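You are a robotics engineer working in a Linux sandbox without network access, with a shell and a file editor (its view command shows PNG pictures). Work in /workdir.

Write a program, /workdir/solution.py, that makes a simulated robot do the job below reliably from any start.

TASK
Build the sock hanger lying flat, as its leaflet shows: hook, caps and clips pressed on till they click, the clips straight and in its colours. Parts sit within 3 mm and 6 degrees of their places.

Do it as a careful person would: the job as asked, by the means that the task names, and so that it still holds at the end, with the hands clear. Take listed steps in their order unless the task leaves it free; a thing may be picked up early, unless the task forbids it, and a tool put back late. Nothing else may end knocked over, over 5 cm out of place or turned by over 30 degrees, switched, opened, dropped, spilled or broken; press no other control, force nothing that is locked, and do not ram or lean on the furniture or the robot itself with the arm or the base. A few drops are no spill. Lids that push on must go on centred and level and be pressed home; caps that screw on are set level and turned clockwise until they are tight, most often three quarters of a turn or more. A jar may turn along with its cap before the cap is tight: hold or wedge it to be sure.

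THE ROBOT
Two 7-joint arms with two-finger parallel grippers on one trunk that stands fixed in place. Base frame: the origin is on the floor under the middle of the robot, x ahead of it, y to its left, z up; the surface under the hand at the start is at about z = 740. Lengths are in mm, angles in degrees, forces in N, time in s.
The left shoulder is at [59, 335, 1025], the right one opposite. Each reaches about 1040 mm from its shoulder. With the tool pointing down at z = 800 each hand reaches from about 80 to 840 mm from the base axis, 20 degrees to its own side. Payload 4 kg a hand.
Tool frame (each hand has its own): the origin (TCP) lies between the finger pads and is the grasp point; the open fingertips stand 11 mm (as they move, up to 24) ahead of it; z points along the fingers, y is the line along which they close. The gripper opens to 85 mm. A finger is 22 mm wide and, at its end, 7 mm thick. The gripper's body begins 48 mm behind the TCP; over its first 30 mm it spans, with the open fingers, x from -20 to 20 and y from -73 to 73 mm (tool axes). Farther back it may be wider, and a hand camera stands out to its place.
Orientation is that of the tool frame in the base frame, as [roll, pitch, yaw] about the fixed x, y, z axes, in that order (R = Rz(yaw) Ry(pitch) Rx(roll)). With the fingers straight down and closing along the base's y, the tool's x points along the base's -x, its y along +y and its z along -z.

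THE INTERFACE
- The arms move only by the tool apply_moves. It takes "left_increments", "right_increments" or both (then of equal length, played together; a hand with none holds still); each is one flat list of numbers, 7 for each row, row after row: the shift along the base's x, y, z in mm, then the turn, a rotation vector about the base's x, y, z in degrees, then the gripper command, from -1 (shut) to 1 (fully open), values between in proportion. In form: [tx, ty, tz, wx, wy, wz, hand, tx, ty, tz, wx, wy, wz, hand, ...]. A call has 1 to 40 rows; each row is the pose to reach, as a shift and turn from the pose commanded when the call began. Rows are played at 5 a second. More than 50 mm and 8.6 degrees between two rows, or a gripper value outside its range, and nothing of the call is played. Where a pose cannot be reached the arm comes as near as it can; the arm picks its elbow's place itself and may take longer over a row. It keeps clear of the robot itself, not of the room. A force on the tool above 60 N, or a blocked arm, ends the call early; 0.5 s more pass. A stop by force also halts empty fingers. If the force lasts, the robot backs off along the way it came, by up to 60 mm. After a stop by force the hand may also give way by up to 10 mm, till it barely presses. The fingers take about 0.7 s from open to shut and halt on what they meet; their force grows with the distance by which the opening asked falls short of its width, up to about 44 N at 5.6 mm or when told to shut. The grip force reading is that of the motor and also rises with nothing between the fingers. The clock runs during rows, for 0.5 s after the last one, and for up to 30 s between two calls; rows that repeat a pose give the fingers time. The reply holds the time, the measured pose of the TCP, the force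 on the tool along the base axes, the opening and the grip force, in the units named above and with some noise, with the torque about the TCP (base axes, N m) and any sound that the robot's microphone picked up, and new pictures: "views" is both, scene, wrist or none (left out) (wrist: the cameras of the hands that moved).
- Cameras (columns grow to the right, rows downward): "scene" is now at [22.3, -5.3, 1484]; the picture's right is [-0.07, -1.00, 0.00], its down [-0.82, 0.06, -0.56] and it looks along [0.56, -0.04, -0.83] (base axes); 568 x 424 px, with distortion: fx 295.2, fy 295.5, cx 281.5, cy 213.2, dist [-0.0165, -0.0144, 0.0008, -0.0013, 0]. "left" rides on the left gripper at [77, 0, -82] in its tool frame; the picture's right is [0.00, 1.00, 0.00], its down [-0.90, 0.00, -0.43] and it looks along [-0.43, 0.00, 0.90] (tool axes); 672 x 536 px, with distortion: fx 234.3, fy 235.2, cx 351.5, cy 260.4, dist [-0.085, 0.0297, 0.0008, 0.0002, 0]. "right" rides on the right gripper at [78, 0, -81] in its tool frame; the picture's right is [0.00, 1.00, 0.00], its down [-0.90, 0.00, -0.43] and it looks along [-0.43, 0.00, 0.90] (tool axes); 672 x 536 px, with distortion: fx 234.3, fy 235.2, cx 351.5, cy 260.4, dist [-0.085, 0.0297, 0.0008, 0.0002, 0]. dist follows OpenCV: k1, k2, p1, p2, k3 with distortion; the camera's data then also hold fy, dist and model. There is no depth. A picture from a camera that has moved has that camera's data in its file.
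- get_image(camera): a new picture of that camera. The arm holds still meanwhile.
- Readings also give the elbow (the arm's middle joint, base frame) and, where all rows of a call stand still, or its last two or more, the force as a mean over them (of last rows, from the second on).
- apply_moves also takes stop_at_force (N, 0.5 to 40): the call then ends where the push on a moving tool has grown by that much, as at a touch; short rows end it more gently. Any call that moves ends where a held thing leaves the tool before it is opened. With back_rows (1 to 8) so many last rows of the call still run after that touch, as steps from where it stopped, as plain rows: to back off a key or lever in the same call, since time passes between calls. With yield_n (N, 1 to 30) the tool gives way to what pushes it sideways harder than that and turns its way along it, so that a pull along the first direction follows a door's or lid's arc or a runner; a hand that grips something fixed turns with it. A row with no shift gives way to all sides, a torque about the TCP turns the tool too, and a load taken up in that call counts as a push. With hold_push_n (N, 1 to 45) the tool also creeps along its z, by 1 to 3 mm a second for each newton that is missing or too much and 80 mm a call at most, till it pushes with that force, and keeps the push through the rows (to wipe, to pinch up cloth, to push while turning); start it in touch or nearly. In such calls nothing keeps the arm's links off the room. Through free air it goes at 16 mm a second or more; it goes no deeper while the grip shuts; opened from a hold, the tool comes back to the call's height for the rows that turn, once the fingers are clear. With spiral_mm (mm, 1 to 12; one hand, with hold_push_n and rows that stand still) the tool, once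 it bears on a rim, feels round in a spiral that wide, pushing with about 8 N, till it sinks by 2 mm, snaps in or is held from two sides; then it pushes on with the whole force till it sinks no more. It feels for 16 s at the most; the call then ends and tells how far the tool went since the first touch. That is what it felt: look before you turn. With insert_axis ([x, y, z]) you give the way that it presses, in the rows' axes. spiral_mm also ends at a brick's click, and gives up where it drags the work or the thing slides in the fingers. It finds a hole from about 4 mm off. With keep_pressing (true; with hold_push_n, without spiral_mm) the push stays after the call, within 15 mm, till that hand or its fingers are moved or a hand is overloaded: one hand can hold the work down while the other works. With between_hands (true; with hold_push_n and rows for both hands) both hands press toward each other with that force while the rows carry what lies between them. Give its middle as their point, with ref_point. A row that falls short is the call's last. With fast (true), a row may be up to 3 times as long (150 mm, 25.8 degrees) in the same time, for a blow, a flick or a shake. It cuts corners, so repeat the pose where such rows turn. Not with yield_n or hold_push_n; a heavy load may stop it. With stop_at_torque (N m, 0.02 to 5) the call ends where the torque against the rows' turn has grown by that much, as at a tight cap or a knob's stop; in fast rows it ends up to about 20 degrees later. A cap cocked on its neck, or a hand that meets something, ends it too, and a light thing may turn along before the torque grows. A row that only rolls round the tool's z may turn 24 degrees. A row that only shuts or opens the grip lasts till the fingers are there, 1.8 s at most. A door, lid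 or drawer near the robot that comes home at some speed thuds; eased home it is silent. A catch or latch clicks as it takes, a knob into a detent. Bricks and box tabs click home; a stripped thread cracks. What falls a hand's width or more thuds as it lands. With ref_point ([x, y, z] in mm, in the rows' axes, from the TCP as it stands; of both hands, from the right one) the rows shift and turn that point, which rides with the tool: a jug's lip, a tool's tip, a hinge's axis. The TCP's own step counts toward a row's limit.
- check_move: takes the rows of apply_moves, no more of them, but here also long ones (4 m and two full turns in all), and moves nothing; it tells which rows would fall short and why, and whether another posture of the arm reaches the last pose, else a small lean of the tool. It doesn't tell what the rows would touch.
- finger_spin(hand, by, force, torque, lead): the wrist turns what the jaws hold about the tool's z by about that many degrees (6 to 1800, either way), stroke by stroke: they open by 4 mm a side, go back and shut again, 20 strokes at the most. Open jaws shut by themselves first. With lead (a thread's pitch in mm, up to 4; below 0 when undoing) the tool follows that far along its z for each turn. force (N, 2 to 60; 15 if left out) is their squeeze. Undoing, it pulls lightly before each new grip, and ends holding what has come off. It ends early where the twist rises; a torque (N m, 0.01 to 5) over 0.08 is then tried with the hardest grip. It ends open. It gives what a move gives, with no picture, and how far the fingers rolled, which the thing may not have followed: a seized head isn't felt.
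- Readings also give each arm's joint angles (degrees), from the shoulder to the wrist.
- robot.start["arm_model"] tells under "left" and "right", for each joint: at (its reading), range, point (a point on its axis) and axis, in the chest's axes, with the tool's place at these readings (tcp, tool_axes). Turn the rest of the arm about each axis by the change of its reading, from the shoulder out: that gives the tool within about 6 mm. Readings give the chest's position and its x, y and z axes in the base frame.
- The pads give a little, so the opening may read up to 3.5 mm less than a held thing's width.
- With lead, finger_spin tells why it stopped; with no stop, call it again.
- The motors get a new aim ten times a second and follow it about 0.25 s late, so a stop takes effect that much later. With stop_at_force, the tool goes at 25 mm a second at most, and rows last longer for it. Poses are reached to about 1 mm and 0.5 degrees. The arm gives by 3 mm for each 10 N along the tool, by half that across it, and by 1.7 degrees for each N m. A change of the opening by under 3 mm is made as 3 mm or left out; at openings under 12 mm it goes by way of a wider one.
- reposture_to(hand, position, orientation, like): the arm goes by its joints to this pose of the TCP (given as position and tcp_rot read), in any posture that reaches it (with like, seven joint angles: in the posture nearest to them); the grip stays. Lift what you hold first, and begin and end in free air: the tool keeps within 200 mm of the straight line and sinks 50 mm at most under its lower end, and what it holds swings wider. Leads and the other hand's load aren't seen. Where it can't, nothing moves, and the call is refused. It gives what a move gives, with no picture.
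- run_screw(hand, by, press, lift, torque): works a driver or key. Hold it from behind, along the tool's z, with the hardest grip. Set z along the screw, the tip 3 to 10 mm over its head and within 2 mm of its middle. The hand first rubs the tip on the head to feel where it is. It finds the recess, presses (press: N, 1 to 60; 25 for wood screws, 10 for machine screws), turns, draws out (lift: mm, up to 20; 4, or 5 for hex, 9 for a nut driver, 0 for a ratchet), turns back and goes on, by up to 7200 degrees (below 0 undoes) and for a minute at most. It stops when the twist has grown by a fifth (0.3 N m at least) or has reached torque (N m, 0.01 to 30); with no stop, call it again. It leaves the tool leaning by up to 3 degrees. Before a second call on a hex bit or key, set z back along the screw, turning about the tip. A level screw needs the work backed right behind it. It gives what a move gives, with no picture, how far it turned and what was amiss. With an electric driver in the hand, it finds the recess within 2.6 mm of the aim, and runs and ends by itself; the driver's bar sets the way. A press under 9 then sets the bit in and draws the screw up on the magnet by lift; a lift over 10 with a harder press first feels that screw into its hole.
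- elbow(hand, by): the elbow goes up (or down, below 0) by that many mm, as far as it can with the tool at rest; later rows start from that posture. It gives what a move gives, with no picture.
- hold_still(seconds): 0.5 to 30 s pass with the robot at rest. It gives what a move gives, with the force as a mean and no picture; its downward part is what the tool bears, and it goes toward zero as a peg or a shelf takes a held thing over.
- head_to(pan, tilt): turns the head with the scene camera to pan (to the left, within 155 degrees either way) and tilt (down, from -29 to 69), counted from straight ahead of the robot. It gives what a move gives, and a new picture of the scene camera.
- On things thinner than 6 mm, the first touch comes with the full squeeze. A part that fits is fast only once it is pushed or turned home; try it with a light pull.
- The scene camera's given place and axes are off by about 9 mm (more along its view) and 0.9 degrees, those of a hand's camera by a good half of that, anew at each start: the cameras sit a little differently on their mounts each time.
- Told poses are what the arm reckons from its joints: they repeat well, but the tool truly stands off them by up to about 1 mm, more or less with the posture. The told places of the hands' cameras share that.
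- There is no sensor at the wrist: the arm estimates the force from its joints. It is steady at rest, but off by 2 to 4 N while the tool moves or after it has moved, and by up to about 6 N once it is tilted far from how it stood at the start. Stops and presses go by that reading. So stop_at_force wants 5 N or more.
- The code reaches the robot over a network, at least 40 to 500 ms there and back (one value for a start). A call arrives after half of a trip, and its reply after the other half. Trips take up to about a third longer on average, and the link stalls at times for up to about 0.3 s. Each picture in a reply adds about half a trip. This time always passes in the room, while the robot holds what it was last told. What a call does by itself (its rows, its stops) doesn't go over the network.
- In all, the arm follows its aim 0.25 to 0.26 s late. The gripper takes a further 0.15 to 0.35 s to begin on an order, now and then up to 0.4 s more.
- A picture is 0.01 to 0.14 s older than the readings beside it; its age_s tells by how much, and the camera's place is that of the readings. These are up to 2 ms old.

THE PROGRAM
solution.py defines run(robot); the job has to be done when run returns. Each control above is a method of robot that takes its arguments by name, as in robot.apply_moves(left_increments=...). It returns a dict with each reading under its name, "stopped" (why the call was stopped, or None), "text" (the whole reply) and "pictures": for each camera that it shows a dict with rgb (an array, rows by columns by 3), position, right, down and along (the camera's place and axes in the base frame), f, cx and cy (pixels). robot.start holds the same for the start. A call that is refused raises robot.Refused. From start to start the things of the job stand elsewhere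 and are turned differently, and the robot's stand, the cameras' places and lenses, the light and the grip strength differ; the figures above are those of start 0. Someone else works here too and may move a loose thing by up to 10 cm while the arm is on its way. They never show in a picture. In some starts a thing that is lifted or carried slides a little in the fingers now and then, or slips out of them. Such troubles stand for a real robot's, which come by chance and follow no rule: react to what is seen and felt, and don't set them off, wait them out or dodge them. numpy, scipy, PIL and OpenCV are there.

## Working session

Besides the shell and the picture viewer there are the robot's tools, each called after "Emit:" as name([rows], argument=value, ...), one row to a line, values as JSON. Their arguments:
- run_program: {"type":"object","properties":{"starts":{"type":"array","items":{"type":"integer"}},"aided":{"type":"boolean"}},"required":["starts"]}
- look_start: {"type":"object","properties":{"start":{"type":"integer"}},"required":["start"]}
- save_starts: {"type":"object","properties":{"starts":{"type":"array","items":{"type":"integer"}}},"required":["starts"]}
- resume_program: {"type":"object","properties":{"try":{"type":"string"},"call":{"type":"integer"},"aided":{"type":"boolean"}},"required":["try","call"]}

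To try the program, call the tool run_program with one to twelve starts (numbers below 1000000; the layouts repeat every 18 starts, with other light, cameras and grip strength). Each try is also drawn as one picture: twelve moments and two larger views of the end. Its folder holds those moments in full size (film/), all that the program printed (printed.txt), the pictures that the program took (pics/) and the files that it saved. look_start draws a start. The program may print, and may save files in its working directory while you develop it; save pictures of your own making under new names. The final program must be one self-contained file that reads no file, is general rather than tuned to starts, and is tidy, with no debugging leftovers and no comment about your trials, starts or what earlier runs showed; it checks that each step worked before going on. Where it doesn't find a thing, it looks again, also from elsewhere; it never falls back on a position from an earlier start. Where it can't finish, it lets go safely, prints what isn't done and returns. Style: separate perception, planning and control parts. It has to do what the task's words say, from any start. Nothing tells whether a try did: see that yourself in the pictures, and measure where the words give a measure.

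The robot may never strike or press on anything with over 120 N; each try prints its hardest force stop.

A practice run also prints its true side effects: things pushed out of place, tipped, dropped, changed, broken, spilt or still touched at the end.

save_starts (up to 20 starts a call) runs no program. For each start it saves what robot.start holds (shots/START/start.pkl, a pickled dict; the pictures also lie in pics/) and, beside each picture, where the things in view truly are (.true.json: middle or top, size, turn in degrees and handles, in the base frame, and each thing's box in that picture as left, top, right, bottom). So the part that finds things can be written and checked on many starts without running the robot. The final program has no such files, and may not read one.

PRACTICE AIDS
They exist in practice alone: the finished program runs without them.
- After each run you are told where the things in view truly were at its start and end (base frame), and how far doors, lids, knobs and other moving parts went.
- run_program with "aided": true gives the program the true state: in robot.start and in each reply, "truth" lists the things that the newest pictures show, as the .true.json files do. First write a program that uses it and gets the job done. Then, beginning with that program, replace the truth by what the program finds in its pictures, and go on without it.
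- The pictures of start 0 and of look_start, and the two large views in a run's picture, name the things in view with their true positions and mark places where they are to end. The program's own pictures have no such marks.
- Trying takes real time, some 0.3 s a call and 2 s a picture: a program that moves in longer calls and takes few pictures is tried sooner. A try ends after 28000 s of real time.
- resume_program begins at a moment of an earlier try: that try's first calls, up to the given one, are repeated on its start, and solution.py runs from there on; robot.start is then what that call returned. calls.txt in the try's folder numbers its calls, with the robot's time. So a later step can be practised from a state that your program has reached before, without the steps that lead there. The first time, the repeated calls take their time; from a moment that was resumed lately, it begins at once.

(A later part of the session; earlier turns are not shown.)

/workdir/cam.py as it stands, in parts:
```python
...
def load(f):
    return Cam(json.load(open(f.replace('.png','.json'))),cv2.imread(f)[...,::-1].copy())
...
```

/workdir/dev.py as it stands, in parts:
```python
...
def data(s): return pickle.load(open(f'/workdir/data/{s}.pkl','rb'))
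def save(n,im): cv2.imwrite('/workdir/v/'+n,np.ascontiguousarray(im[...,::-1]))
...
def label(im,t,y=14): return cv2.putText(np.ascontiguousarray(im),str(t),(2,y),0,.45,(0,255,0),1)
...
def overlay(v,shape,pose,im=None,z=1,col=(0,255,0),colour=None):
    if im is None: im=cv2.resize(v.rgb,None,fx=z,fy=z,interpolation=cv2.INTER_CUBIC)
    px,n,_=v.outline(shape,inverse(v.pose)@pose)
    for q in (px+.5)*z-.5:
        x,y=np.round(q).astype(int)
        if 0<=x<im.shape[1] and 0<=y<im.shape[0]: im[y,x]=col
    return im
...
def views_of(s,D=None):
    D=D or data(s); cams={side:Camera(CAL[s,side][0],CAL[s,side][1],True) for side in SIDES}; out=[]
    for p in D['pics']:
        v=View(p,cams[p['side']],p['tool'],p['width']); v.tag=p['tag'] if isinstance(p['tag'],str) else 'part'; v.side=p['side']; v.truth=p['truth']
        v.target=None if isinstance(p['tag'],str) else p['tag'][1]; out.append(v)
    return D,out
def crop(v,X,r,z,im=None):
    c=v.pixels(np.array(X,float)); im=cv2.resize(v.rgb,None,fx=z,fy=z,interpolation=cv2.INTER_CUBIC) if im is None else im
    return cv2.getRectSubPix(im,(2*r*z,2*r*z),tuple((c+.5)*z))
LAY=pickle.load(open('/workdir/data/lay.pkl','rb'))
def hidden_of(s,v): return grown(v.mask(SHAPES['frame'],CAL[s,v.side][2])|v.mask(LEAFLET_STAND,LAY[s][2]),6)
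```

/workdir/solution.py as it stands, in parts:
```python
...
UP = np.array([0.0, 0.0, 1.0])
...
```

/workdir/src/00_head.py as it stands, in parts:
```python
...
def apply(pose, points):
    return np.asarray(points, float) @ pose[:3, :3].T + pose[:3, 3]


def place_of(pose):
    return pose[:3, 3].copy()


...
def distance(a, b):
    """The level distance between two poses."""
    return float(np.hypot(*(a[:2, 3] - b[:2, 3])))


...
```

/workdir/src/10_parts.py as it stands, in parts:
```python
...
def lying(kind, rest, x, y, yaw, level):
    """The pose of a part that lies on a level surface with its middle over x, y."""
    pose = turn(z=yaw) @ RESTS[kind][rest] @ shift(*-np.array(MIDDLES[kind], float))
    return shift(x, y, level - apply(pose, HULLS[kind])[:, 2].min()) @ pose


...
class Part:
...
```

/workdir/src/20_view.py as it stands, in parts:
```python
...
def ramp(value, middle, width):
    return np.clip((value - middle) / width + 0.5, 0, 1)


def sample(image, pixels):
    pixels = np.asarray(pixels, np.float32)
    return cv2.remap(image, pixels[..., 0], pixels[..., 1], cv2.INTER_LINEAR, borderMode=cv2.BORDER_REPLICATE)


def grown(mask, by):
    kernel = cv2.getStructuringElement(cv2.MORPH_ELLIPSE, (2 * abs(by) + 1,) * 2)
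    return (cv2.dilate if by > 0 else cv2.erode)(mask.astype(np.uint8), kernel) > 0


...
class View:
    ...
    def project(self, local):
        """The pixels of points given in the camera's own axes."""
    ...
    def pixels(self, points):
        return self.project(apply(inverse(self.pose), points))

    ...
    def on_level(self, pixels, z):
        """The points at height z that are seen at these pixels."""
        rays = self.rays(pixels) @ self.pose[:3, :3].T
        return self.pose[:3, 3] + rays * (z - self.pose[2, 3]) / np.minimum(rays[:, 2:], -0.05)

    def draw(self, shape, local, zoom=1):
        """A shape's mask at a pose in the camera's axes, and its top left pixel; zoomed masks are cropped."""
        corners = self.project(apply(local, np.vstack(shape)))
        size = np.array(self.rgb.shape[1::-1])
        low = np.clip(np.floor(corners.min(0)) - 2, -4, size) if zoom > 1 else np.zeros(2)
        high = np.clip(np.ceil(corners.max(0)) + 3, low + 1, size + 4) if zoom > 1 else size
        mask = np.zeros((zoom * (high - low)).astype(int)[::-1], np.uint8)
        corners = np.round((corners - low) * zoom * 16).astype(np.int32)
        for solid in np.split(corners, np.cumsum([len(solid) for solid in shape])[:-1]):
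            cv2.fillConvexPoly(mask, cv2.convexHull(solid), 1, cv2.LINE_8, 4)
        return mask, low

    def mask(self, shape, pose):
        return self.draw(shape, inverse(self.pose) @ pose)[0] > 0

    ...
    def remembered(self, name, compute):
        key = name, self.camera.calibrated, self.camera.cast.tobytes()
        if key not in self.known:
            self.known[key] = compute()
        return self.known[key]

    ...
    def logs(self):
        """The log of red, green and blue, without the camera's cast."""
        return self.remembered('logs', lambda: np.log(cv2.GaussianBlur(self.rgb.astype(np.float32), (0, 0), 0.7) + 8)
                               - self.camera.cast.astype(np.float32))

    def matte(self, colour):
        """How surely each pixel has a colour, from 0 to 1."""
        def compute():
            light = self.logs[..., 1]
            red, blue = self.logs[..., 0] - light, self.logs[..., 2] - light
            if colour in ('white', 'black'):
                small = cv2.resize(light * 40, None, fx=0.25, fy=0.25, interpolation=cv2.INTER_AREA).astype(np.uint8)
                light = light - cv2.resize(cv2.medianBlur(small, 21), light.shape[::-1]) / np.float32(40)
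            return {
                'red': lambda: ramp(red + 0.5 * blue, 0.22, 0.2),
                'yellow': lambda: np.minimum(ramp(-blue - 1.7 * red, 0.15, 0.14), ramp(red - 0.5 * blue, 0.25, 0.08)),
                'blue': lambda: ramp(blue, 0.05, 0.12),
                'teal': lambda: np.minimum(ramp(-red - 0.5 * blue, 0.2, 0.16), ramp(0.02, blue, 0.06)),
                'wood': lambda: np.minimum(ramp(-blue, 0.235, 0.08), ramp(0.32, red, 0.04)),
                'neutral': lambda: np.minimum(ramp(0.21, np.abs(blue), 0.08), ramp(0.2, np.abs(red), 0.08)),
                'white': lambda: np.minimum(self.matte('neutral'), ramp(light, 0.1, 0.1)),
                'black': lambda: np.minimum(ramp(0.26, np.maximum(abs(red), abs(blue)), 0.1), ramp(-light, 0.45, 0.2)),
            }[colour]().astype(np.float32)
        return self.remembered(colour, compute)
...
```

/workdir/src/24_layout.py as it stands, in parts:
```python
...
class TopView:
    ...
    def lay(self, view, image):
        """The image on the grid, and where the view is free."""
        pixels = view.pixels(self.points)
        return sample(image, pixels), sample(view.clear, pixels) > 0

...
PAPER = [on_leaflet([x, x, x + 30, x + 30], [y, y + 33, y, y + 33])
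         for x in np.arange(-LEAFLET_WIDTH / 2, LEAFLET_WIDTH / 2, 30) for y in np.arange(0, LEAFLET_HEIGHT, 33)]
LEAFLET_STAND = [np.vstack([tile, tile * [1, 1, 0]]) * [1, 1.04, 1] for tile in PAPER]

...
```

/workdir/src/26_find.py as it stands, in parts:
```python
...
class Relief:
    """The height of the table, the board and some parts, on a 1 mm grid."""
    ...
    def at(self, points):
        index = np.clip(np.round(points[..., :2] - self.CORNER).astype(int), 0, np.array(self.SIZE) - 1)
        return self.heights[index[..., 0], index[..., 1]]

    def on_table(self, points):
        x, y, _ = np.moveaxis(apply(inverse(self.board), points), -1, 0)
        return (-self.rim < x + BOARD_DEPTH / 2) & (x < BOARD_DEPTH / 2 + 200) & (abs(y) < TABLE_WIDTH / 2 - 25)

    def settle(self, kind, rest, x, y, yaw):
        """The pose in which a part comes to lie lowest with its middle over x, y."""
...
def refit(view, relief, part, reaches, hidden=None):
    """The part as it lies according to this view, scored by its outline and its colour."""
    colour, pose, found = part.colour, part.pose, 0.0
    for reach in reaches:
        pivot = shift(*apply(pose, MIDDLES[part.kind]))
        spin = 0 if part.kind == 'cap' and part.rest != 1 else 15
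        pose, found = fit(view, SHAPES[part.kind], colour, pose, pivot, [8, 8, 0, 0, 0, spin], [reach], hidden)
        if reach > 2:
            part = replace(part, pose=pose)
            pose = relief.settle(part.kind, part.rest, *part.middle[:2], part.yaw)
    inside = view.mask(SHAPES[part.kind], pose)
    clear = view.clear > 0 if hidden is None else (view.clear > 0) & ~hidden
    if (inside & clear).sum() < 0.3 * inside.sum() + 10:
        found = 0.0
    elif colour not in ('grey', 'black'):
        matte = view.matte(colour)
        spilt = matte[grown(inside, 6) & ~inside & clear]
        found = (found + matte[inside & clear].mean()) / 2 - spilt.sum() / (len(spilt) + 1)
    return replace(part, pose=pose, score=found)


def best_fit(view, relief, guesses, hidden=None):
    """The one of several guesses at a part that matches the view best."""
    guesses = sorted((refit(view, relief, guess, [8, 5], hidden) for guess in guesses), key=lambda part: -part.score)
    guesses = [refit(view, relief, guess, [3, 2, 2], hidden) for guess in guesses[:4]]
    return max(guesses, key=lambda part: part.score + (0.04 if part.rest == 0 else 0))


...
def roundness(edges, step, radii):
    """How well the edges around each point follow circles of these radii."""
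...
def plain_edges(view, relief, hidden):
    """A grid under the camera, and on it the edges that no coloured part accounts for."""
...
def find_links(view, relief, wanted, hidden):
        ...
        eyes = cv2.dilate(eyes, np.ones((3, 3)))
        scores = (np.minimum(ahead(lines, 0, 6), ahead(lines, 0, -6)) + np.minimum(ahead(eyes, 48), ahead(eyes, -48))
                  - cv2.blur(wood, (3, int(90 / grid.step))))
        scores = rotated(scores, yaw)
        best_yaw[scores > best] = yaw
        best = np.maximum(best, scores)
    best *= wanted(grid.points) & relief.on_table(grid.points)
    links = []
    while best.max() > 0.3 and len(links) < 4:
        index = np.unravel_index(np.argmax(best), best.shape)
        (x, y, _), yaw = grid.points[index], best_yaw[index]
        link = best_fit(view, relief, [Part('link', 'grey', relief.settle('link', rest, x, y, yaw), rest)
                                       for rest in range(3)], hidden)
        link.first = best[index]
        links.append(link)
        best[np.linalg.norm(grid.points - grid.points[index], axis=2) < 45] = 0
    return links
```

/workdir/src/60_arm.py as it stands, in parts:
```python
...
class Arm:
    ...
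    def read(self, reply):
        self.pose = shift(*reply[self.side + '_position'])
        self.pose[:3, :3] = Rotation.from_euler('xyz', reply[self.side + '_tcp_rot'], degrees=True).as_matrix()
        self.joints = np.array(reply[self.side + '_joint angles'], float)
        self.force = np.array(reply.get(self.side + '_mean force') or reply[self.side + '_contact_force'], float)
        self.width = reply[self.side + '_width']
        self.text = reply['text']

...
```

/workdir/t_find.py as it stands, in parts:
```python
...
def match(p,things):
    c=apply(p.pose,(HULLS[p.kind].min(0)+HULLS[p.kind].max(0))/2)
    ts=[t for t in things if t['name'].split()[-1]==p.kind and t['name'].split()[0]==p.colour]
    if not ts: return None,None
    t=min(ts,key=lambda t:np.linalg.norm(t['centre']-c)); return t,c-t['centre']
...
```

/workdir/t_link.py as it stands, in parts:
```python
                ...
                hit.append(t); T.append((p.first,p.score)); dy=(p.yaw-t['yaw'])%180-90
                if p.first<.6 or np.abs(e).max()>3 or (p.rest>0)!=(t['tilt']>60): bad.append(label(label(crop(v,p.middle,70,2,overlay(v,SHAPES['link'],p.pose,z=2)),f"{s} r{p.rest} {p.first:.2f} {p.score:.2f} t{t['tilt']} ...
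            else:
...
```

View /workdir/v/ov.png

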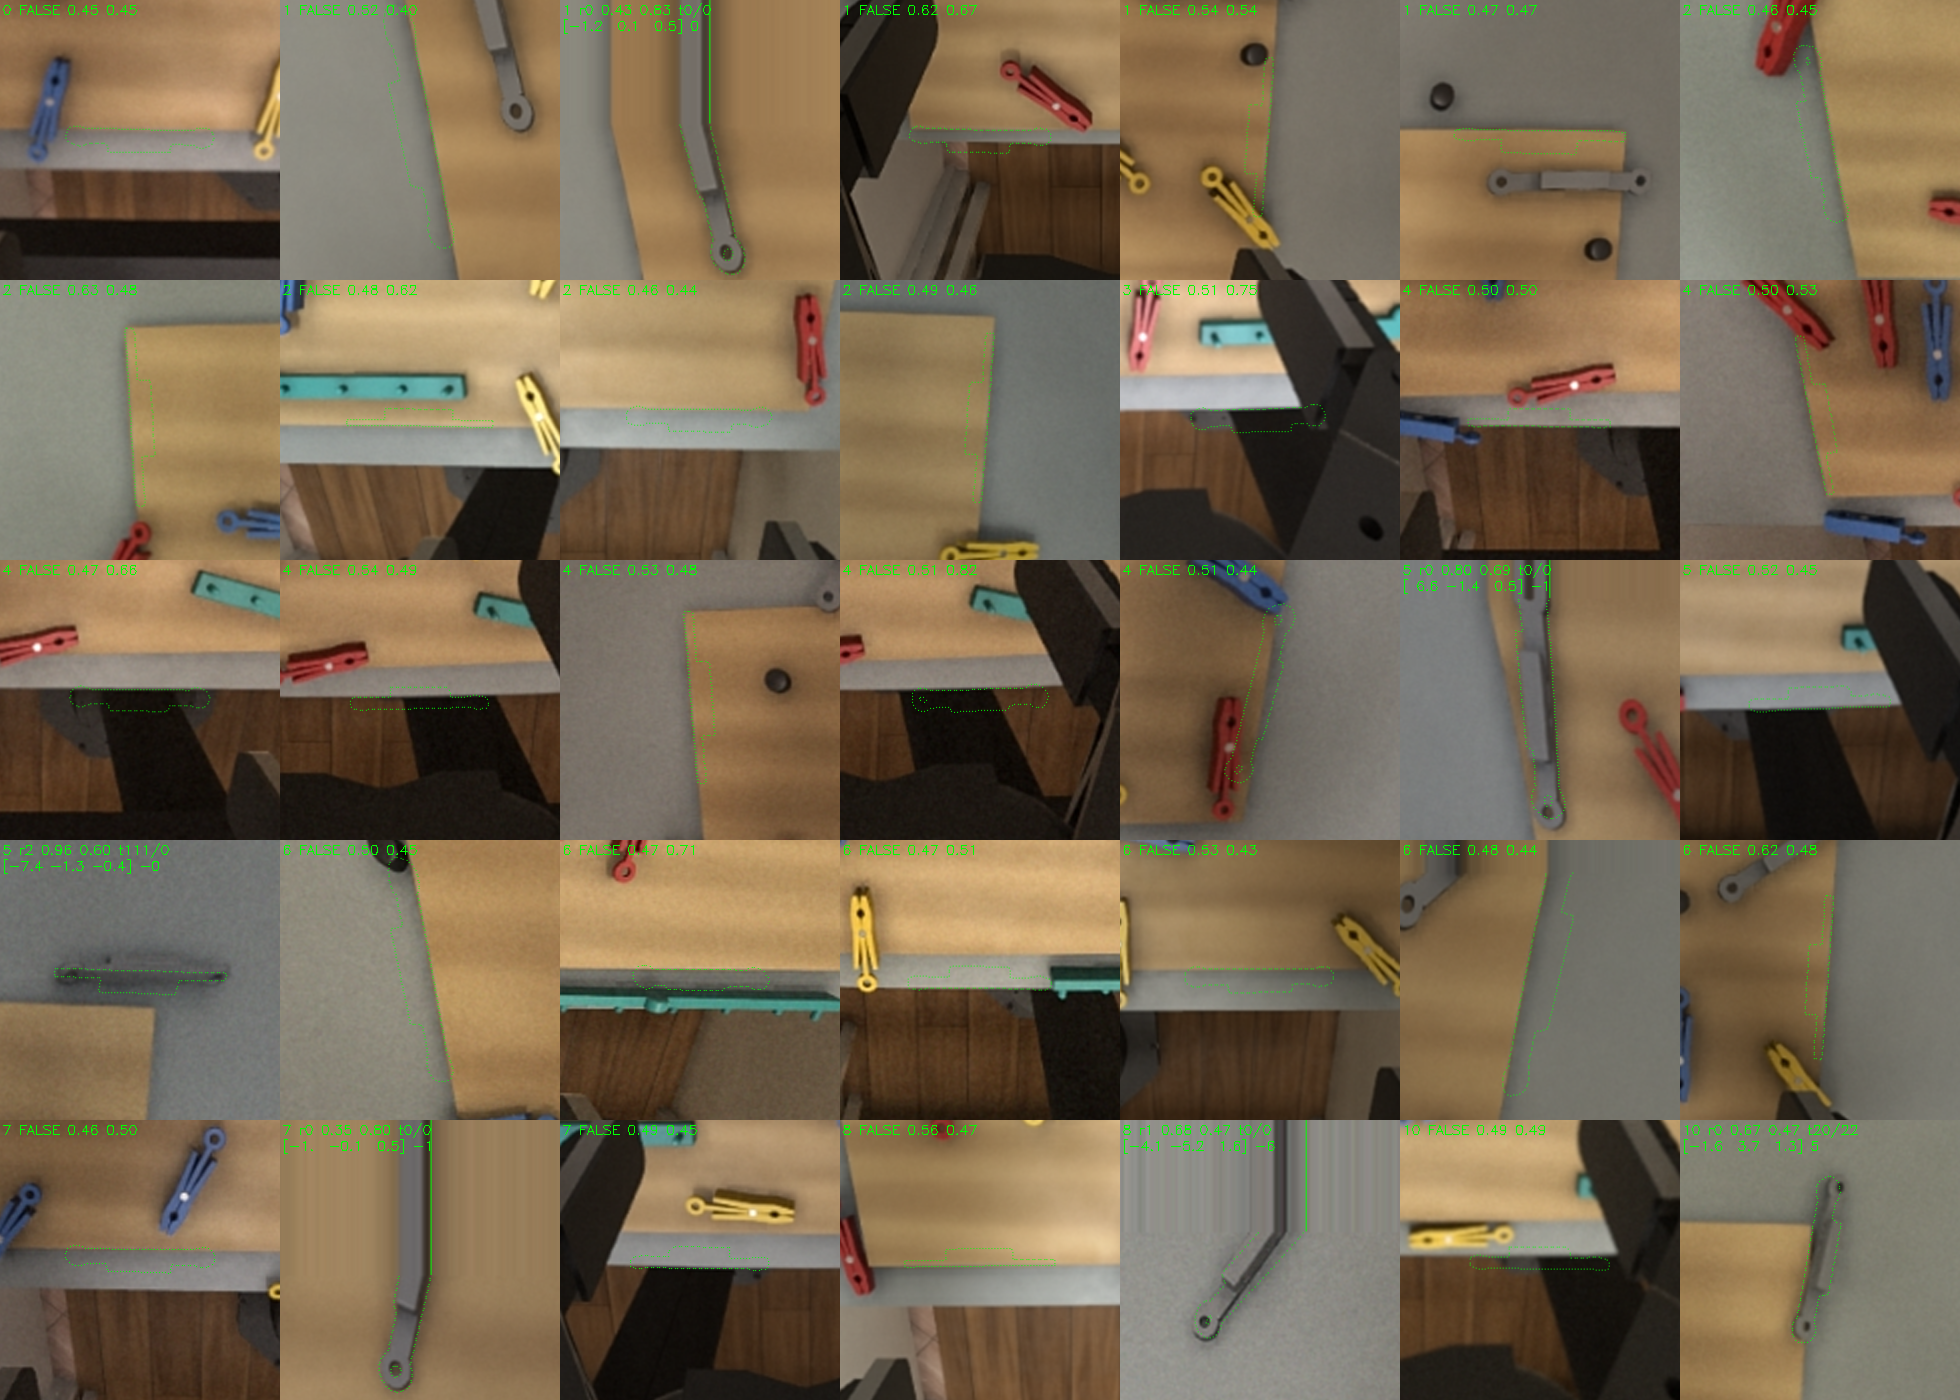

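```bash
cd /workdir && sed -i "s/p.first<.6 or/p.first<.8 or abs(dy)>2 or/; s/np.abs(e).max()>3/np.abs(e).max()>2.2/" t_link.py && sed -i 's/while best.max() > 0.3 and len(links) < 4/while best.max() > 0.55 and len(links) < 3/' src/26_find.py && python t_link.py part "range(18)"
```

```text
0 0.8s; 1 0.7s; 2 0.7s; 3 0.7s; 4 0.7s; 5 0.6s; 6 0.8s; 7 0.8s; 8 0.7s; 9 0.7s; 10 0.8s; 11 0.6s; 12 0.8s; 13 0.6s; 14 0.7s; 15 0.8s; 16 0.8s; 17 0.6s; 
true 34 [[0.83 0.95 1.17 1.32]
 [0.58 0.64 0.71 0.76]] 
false 0 
5
```

View /workdir/v/ov.png

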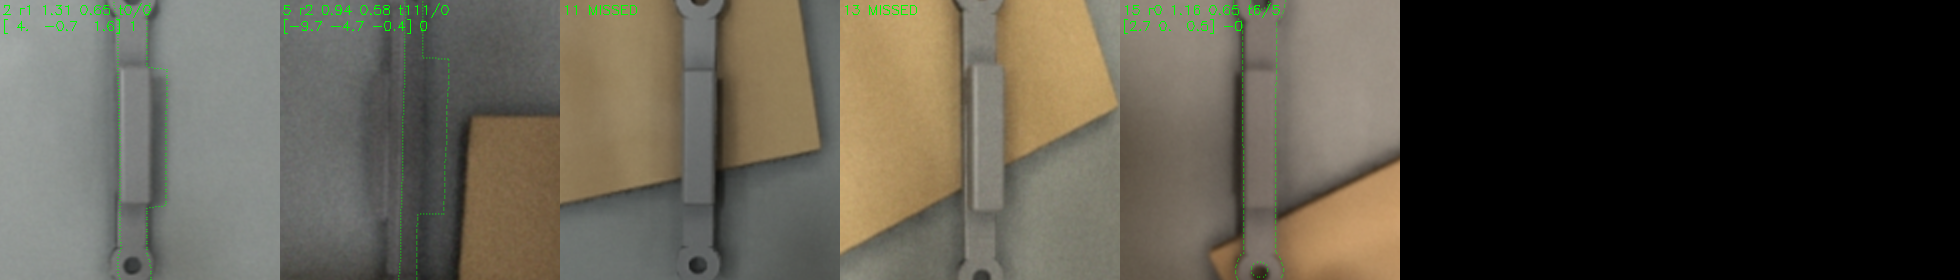

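```bash
cd /workdir && python - <<'E'
p='src/20_view.py'; s=open(p).read()
old=s[s.index("        corners = self.project(apply(local, np.vstack(shape)))\n        size"):s.index("    def mask(self")]
new='''        points, ends = apply(local, np.vstack(shape)), np.cumsum([len(solid) for solid in shape])
        corners, size = self.project(points), np.array(self.rgb.shape[1::-1])
        low = np.clip(np.floor(corners.min(0)) - 2, -4, size) if zoom > 1 else np.zeros(2)
        high = np.clip(np.ceil(corners.max(0)) + 3, low + 1, size + 4) if zoom > 1 else size
        mask = np.zeros((zoom * (high - low)).astype(int)[::-1], np.uint8)
        corners = np.round((corners - low) * zoom * 16).astype(np.int32)
        for first, last, depth in zip([0, *ends], ends, np.minimum.reduceat(points[:, 2], [0, *ends[:-1]])):
            if depth > 5:
                cv2.fillConvexPoly(mask, cv2.convexHull(corners[first:last]), 1, cv2.LINE_8, 4)
        return mask, low

'''
s=s.replace(old,new)
s=s.replace("""                'black': lambda: np.minimum(ramp(0.26, np.maximum(abs(red), abs(blue)), 0.1), ramp(-light, 0.45, 0.2)),
""","""                'grey': lambda: 1 - self.matte('wood'),
""").replace("            if colour in ('white', 'black'):\n                small","            if colour == 'white':\n                small")
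open(p,'w').write(s)
p='src/24_layout.py'; s=open(p).read()
s=s.replace("LEAFLET_STAND = [np.vstack([tile, tile * [1, 1, 0]]) * [1, 1.04, 1] for tile in PAPER]","LEAFLET_STAND = [tile * [1, 1.04, height] for tile in PAPER for height in (0, 0.33, 0.66, 1)]")
open(p,'w').write(s)
p='src/26_find.py'; s=open(p).read()
old=s[s.index("    if (inside & clear).sum() < 0.3"):s.index("def best_fit")]
new='''    if (inside & clear).sum() < 0.3 * inside.sum() + 10:
        return replace(part, pose=pose, score=0.0)
    if colour == 'black':
        return replace(part, pose=pose, score=found)
    if colour == 'grey':
        clear &= view.remembered('board', lambda: grown(view.mask(BOARD, relief.board), -3))
    filled, spilt = (view.matte(colour)[area & clear] for area in (inside, grown(inside, 6) & ~inside))
    return replace(part, pose=pose, score=(found + (filled.sum() + 16) / (len(filled) + 20)) / 2
                   - spilt.sum() / (len(spilt) + 20))


'''
s=s.replace(old,new)
s=s.replace("""        link = best_fit(view, relief, [Part('link', 'grey', relief.settle('link', rest, x, y, yaw), rest)
                                       for rest in range(3)], hidden)
""","""        left = np.array([-np.sin(np.radians(yaw)), np.cos(np.radians(yaw))])
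        guesses = [Part('link', 'grey', relief.settle('link', rest, *((x, y) + aside * left), yaw), rest)
                   for rest, aside in ((0, 0), (1, 0), (1, -4), (2, 0), (2, 4), (3, 0))]
        link = best_fit(view, relief, guesses, hidden)
""")
s+='''

def hole_depth(view, pose):
    """How much darker the middle of a cap's upper face is than its rim: plain where the cap is upside down."""
    top = apply(pose, MIDDLES['cap']) + 6 * UP
    angles = np.radians(np.arange(0, 360, 15))
    circle = np.c_[np.cos(angles), np.sin(angles), 0 * angles]
    light = sample(view.logs.mean(2), view.pixels(top + np.array([2.2, 3.0, 5.0, 6.0])[:, None, None] * circle))
    return float(np.median(light[2:].mean(0) - light[:2].min(0)))


def find_caps(view, relief, wanted, hidden):
    """The black caps, as dark spots of their size."""
    grid, edges = plain_edges(view, relief, hidden)
    light = grid.lay(view, view.logs[..., 0])[0]
    size = int(25 / grid.step) | 1
    closed = cv2.morphologyEx(cv2.GaussianBlur(light, (0, 0), 1), cv2.MORPH_CLOSE, np.ones((size, size)))
    dark = cv2.GaussianBlur(closed - light, (0, 0), 4 / grid.step)
    scores = np.minimum(dark, 0.6) + cv2.GaussianBlur(roundness(edges, grid.step, (7.5, 9, 10.5)), (0, 0), 1)
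    scores *= wanted(grid.points) & relief.on_table(grid.points)
    caps = []
    while scores.max() > 0.6 and len(caps) < 6:
        index = np.unravel_index(np.argmax(scores), scores.shape)
        x, y, _ = view.on_level(view.pixels(grid.points[index]), relief.at(grid.points[index]) + 6)[0]
        guesses = [Part('cap', 'black', lying('cap', rest, x, y, yaw, relief.at(np.array([x, y]))), rest)
                   for rest, yaw in [(0, 0)] + [(1, yaw) for yaw in range(0, 180, 30)]]
        cap = best_fit(view, relief, guesses, hidden)
        cap.first, cap.hole = scores[index], hole_depth(view, cap.pose)
        caps.append(cap)
        scores[np.linalg.norm(grid.points - grid.points[index], axis=2) < 16] = 0
    return caps
'''
open(p,'w').write(s)
E
python t_link.py part "range(18)"; cp v/ov.png v/ov2.png
cat > t_cap.py <<'E'
from dev import *
from t_find import match
bad=[]; T=[];Fa=[]; H=[]
for s in eval(sys.argv[2]):
    D,ws=views_of(s); B=LAY[s][0]; rel=Relief(B,LAY[s][1])
    for v in ws:
        if v.tag!=sys.argv[1]: continue
        t0=time.time(); cam=place_of(v.pose)
        want=lambda P:(np.linalg.norm((P-cam)[...,:2],axis=-1)<.9*(cam[2]-749))
        if not any('cap' in t['name'] and want(np.array(t['centre'])) for t in D['things']) and v.tag=='part': continue
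        ps=find_caps(v,rel,want,hidden_of(s,v)); dt=time.time()-t0
        hit=[]
        for p in ps:
            t,e=match(p,D['things']); ang=np.degrees(np.arctan2(distance(p.pose,v.pose),cam[2]-749))
            ov=lambda:crop(v,p.middle,25,3,overlay(v,SHAPES['cap'],p.pose,z=3))
            if t is not None and np.linalg.norm(e)<12:
                hit.append(t); T.append((p.first,p.score)); H.append((t['tilt'],p.hole,ang))
                if p.first<.7 or np.abs(e).max()>2.5 or (p.rest==1)!=(t['tilt']==90): bad.append(label(label(ov(),f"{s} r{p.rest} {p.first:.2f} {p.score:.2f} t{t['tilt']}"),f'{e.round(1)}',30))
            else:
                Fa.append((p.first,p.score))
                if p.first>.7 and p.score>.7: bad.append(label(ov(),f'{s} F {p.first:.2f} {p.score:.2f}'))
        for t in D['things']:
            if 'cap' in t['name'] and t not in hit and want(np.array([t['centre']]))[0] and sample(v.clear,v.pixels(np.array(t['centre'])+HULLS['cap']*1.5-[0,0,6])[None]).all():
                bad.append(label(crop(v,t['centre'],25,3),f'{s} MISSED'))
    print(s,'%.1fs'%dt,end='; ',flush=True)
print('\ntrue',len(T),np.percentile(T,[0,5,25,50],0).T,'\nfalse',len(Fa),np.percentile(Fa,[50,90,100],0).T if Fa else '')
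H=np.array(H); print('upside',H[H[:,0]==180][:,1:].T,'\nupright',np.sort(H[H[:,0]==0][:,1])[-12:])
print(len(bad)); save('ov.png',grid(bad[:72],12))
E
python t_cap.py part "range(18)"
```

```text
0 0.9s; 1 0.8s; 2 0.7s; 3 0.7s; 4 0.8s; 5 0.7s; 6 0.9s; 7 0.9s; 8 0.7s; 9 0.8s; 10 0.9s; 11 0.8s; 12 0.8s; 13 0.8s; 14 0.9s; 15 0.9s; 16 1.0s; 17 0.8s; 
true 36 [[0.83 0.95 1.16 1.31]
 [0.64 0.66 0.74 0.79]] 
false 0 
7
0 0.4s; 1 0.5s; 2 0.5s; 3 0.5s; 4 0.5s; 5 0.3s; 6 0.6s; 7 0.5s; 8 0.5s; 9 0.5s; 10 0.4s; 11 0.4s; 12 0.4s; 13 0.5s; 14 0.5s; 15 0.5s; 16 0.5s; 17 0.4s; 
true 187 [[0.7  1.05 1.22 1.28]
 [0.   0.82 0.94 0.98]] 
false 568 [[0.74 0.93 1.24]
 [0.36 0.58 0.96]]
upside [[ 1.    0.19  1.1   0.29  0.7   0.57  1.11  1.01  0.41  1.34]
 [32.91  0.77 32.39  0.64 38.14  2.46 34.07 30.68  2.25 36.5 ]] 
upright [0.12 0.12 0.12 0.13 0.14 0.14 0.14 0.14 0.15 0.18 0.18 0.18]
16
```

View /workdir/v/ov.png

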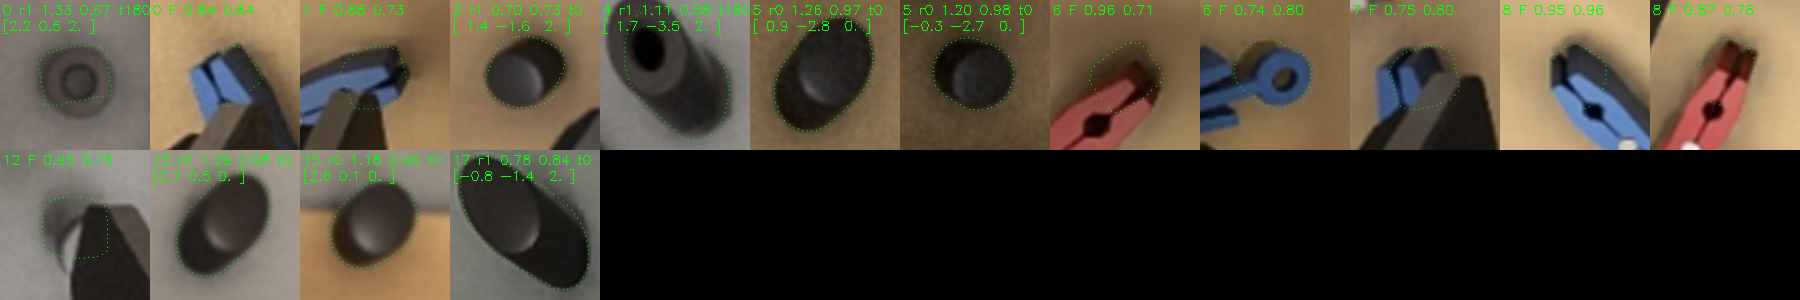

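View /workdir/v/ov2.png

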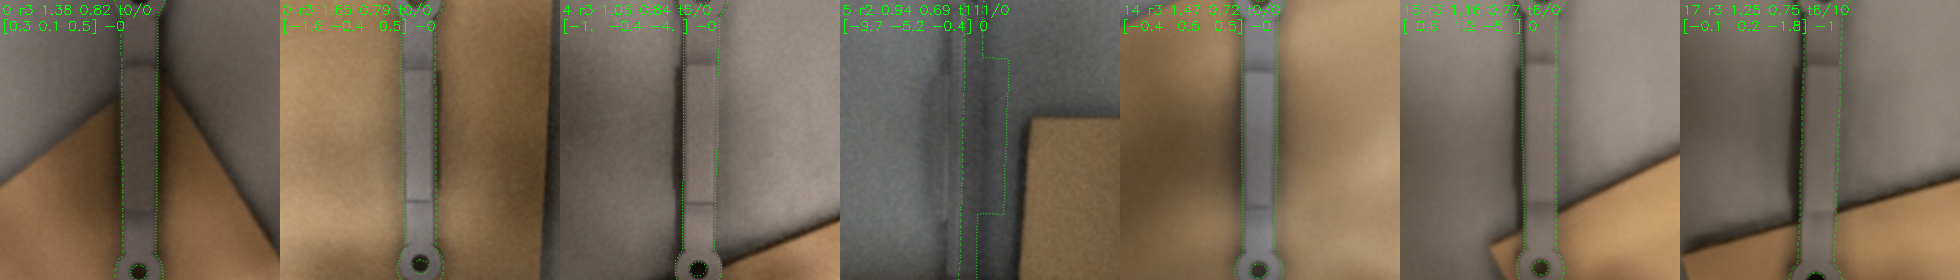

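```bash
cd /workdir && python - <<'E'
from dev import *
D=data(0); m=D['start']['arm_model']
for k in ('left','right'): print(k,m[k])
print([k for k in D['start']])
E
grep -h "snap" runs/00[6-9]*/printed.txt | head -5; cat lg | head -30
```

```text
left {'at': [-6.98, 29.85, -42.9, 76.99, 20.08, 80.78, 144.75], 'range': [[-175.0, 175.0], [-126.0, 126.0], [-175.0, 175.0], [2.0, 145.0], [-175.0, 175.0], [-117.0, 117.0], [-175.0, 175.0]], 'point': [[60.0, 330.0, -128.4], [59.3, 335.3, 0.0], [162.5, 354.4, 182.5], [263.3, 362.0, 367.1], [428.2, 238.3, 335.9], [513.5, 177.8, 318.9], [513.4, 177.7, 151.5]], 'axis': [[0.0, 0.0, -1.0], [-0.1216, 0.9926, 0.0], [0.4941, 0.0605, 0.8673], [0.4969, 0.7989, -0.3388], [0.8063, -0.5694, -0.1601], [0.5768, 0.8169, 0.0001], [0.0002, 0.0, -1.0]], 'slides': [False, False, False, False, False, False, False], 'tcp': [513.5, 177.7, 9.4], 'tool_axes': [[-1.0, -0.0004, -0.0002], [-0.0004, 1.0, 0.0], [0.0002, 0.0, -1.0]]}
right {'at': [-7.91, 18.99, -45.06, 86.31, 13.48, 80.28, 142.11], 'range': [[-175.0, 175.0], [-126.0, 126.0], [-175.0, 175.0], [2.0, 145.0], [-175.0, 175.0], [-117.0, 117.0], [-175.0, 175.0]], 'point': [[60.0, -330.0, -128.4], [59.3, -335.3, 0.0], [126.2, -351.1, 198.9], [190.4, -355.4, 399.3], [349.0, -224.2, 365.7], [431.3, -160.0, 347.8], [431.2, -159.8, 180.3]], 'axis': [[0.0, 0.0, 1.0], [0.1375, 0.9905, 0.0], [-0.3224, 0.0448, -0.9455], [-0.5658, 0.7917, 0.2304], [-0.7781, -0.6052, 0.1685], [-0.6139, 0.7894, 0.0006], [0.0002, -0.0007, 1.0]], 'slides': [False, False, False, False, False, False, False], 'tcp': [431.1, -159.7, 38.3], 'tool_axes': [[-1.0, 0.0003, 0.0002], [0.0003, 1.0, 0.0007], [-0.0002, 0.0007, -1.0]]}
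['stopped', 'text', 't', 'left_position', 'left_tcp_rot', 'left_contact_force', 'left_wrist_torque', 'left_width', 'left_grasp_force', 'left_joint angles', 'left_elbow', 'right_position', 'right_tcp_rot', 'right_contact_force', 'right_wrist_torque', 'right_width', 'right_grasp_force', 'right_joint angles', 'right_elbow', 'chest position', 'chest axes', 'head pan, tilt', 'truth', 'arm_model']
#!/bin/bash
cat $(ls -d runs/* | tail -1)/log.txt | sed 's/  */ /g; s/stopped in row//; s/: the force on the tool ch.*ged//; s/ T \[[^]]*\]//' | grep -vE '(830|900|860|790|800|787|1000)\. ?\] at' | cut -c1-200
```

```bash
cd /workdir && python - <<'E'
import pickle,glob
for f in sorted(glob.glob('runs/00[6-9]*/log.pkl')):
    L=pickle.load(open(f,'rb')); seen=set()
    for n,k,o in L:
        t=o.get('text','')
        if 'heard' in t or o.get('stopped'):
            key=t[:30]
            if key not in seen: seen.add(key); print(f,repr(o.get('stopped')),'|',[x for x in t.split('\n') if not x.startswith(('left','right','chest'))][:3],[kk for kk in o if 'left' not in kk and 'right' not in kk])
E
cat base.py | head -70
```

```text
import numpy as np, cv2, pickle
from scipy.spatial.transform import Rotation as Rot
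def rpy(a): return Rot.from_euler('xyz',a,degrees=True).as_matrix()
def rz(a): return rpy([0,0,a])
def ry(a): return rpy([0,a,0])
def rx(a): return rpy([a,0,0])
DOWN=rpy([180,0,0])
LOG=open('log.txt','w')
def P(*a): print(*a,file=LOG,flush=True)
class A:
    def __init__(s,robot):
        s.r=robot; s.last=robot.start; s.log=[('start',{},robot.start)]
        s.g={h:robot.start[h+'_width']/42.5-1 for h in('left','right')}
    def call(s,name,**k):
        o=getattr(s.r,name)(**k); s.log.append((name,k,o))
        if 'left_position' in o: s.last=o
        return o
    def pose(s,h): return np.array(s.last[h+'_position']),rpy(s.last[h+'_tcp_rot'])
    def go(s,h,p=None,R=None,w=None,step=40,rs=8,hold=0,d=None,**k):
        p0,R0=s.pose(h)
        if d is not None: p=p0+np.array(d,float)
        p=p0 if p is None else np.array(p,float); R=R0 if R is None else R
        if w is not None: s.g[h]=w/42.5-1
        s.g[h]=float(np.clip(s.g[h],-1,1))
        d=p-p0; rv=Rot.from_matrix(R@R0.T).as_rotvec(degrees=True)
        n=int(max(1,np.ceil(np.linalg.norm(d)/step),np.ceil(np.linalg.norm(rv)/rs)))
        rows=[]
        for i in list(range(1,n+1))+[n]*hold: rows+=[*(d*i/n),*(rv*i/n),s.g[h]]
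        o=s.call('apply_moves',**{h+'_increments':[float(x) for x in rows]},**k)
        ex=[l[:150] for l in o['text'].split('\n') if not l.startswith(('left','right','chest','head','t:','stopped in','stops so'))]
        P(h[0],p.round(1),'at',o[h+'_position'],'F',o[h+'_contact_force'],'T',o[h+'_wrist_torque'],'w',o[h+'_width'],(o['stopped'] or '')[:60],ex or '')
        return o
    def pic(s,h,name=''):
        return s.call('get_image',camera=h,) if not s.log.append(('tag',name,None)) else None
    def save(s): pickle.dump(s.log,open('log.pkl','wb'))
def run(robot):
    a=A(robot)
    try: main(a)
    finally: a.save()

def truth(a,h,name,near):
    o=a.pic(h)
    ts=[t for t in o['truth'] if name in t['name']]
    t=min(ts,key=lambda t:np.hypot(t['centre'][0]-near[0],t['centre'][1]-near[1]))
    P('truth',t['name'],t['centre'],t['yaw'],t['tilt'])
    return np.array(t['centre']),t['yaw']
def u(a): return np.array([np.cos(np.radians(a)),np.sin(np.radians(a)),0])
def home(a):
    for h,s in (('left',1),('right',-1)):
        a.go(h,[450,s*330,1000],rz(s*-90)@DOWN); a.go(h,R=DOWN)
def pick(a,h,name,near,off,dd=90,z=774.5,w=36):
    c,yaw=truth(a,h,name,near); d=yaw+dd if dd is not None else 0
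    d=(d+180)%360-180
    p=c+u(d)*off; R=rz(d)@DOWN
    a.go(h,[p[0],p[1],830],R,w=w)
    c,yaw=truth(a,h,name,near); d=yaw+dd if dd is not None else 0
    p=c+u(d)*off; R=rz(d)@DOWN
    a.go(h,[p[0],p[1],790],R,w=w)
    a.go(h,[p[0],p[1],z],R,step=10)
    a.go(h,w=0)
    a.go(h,[p[0],p[1],830],R)
def push(a,h,fmax,st=2,n=14):
    for i in range(n):
        o=a.go(h,d=[0,0,-st],hold=2)
        if o[h+'_contact_force'][2]>fmax: breakTraceback (most recent call last):
  File "<stdin>", line 5, in <module>
AttributeError: 'NoneType' object has no attribute 'get'
```

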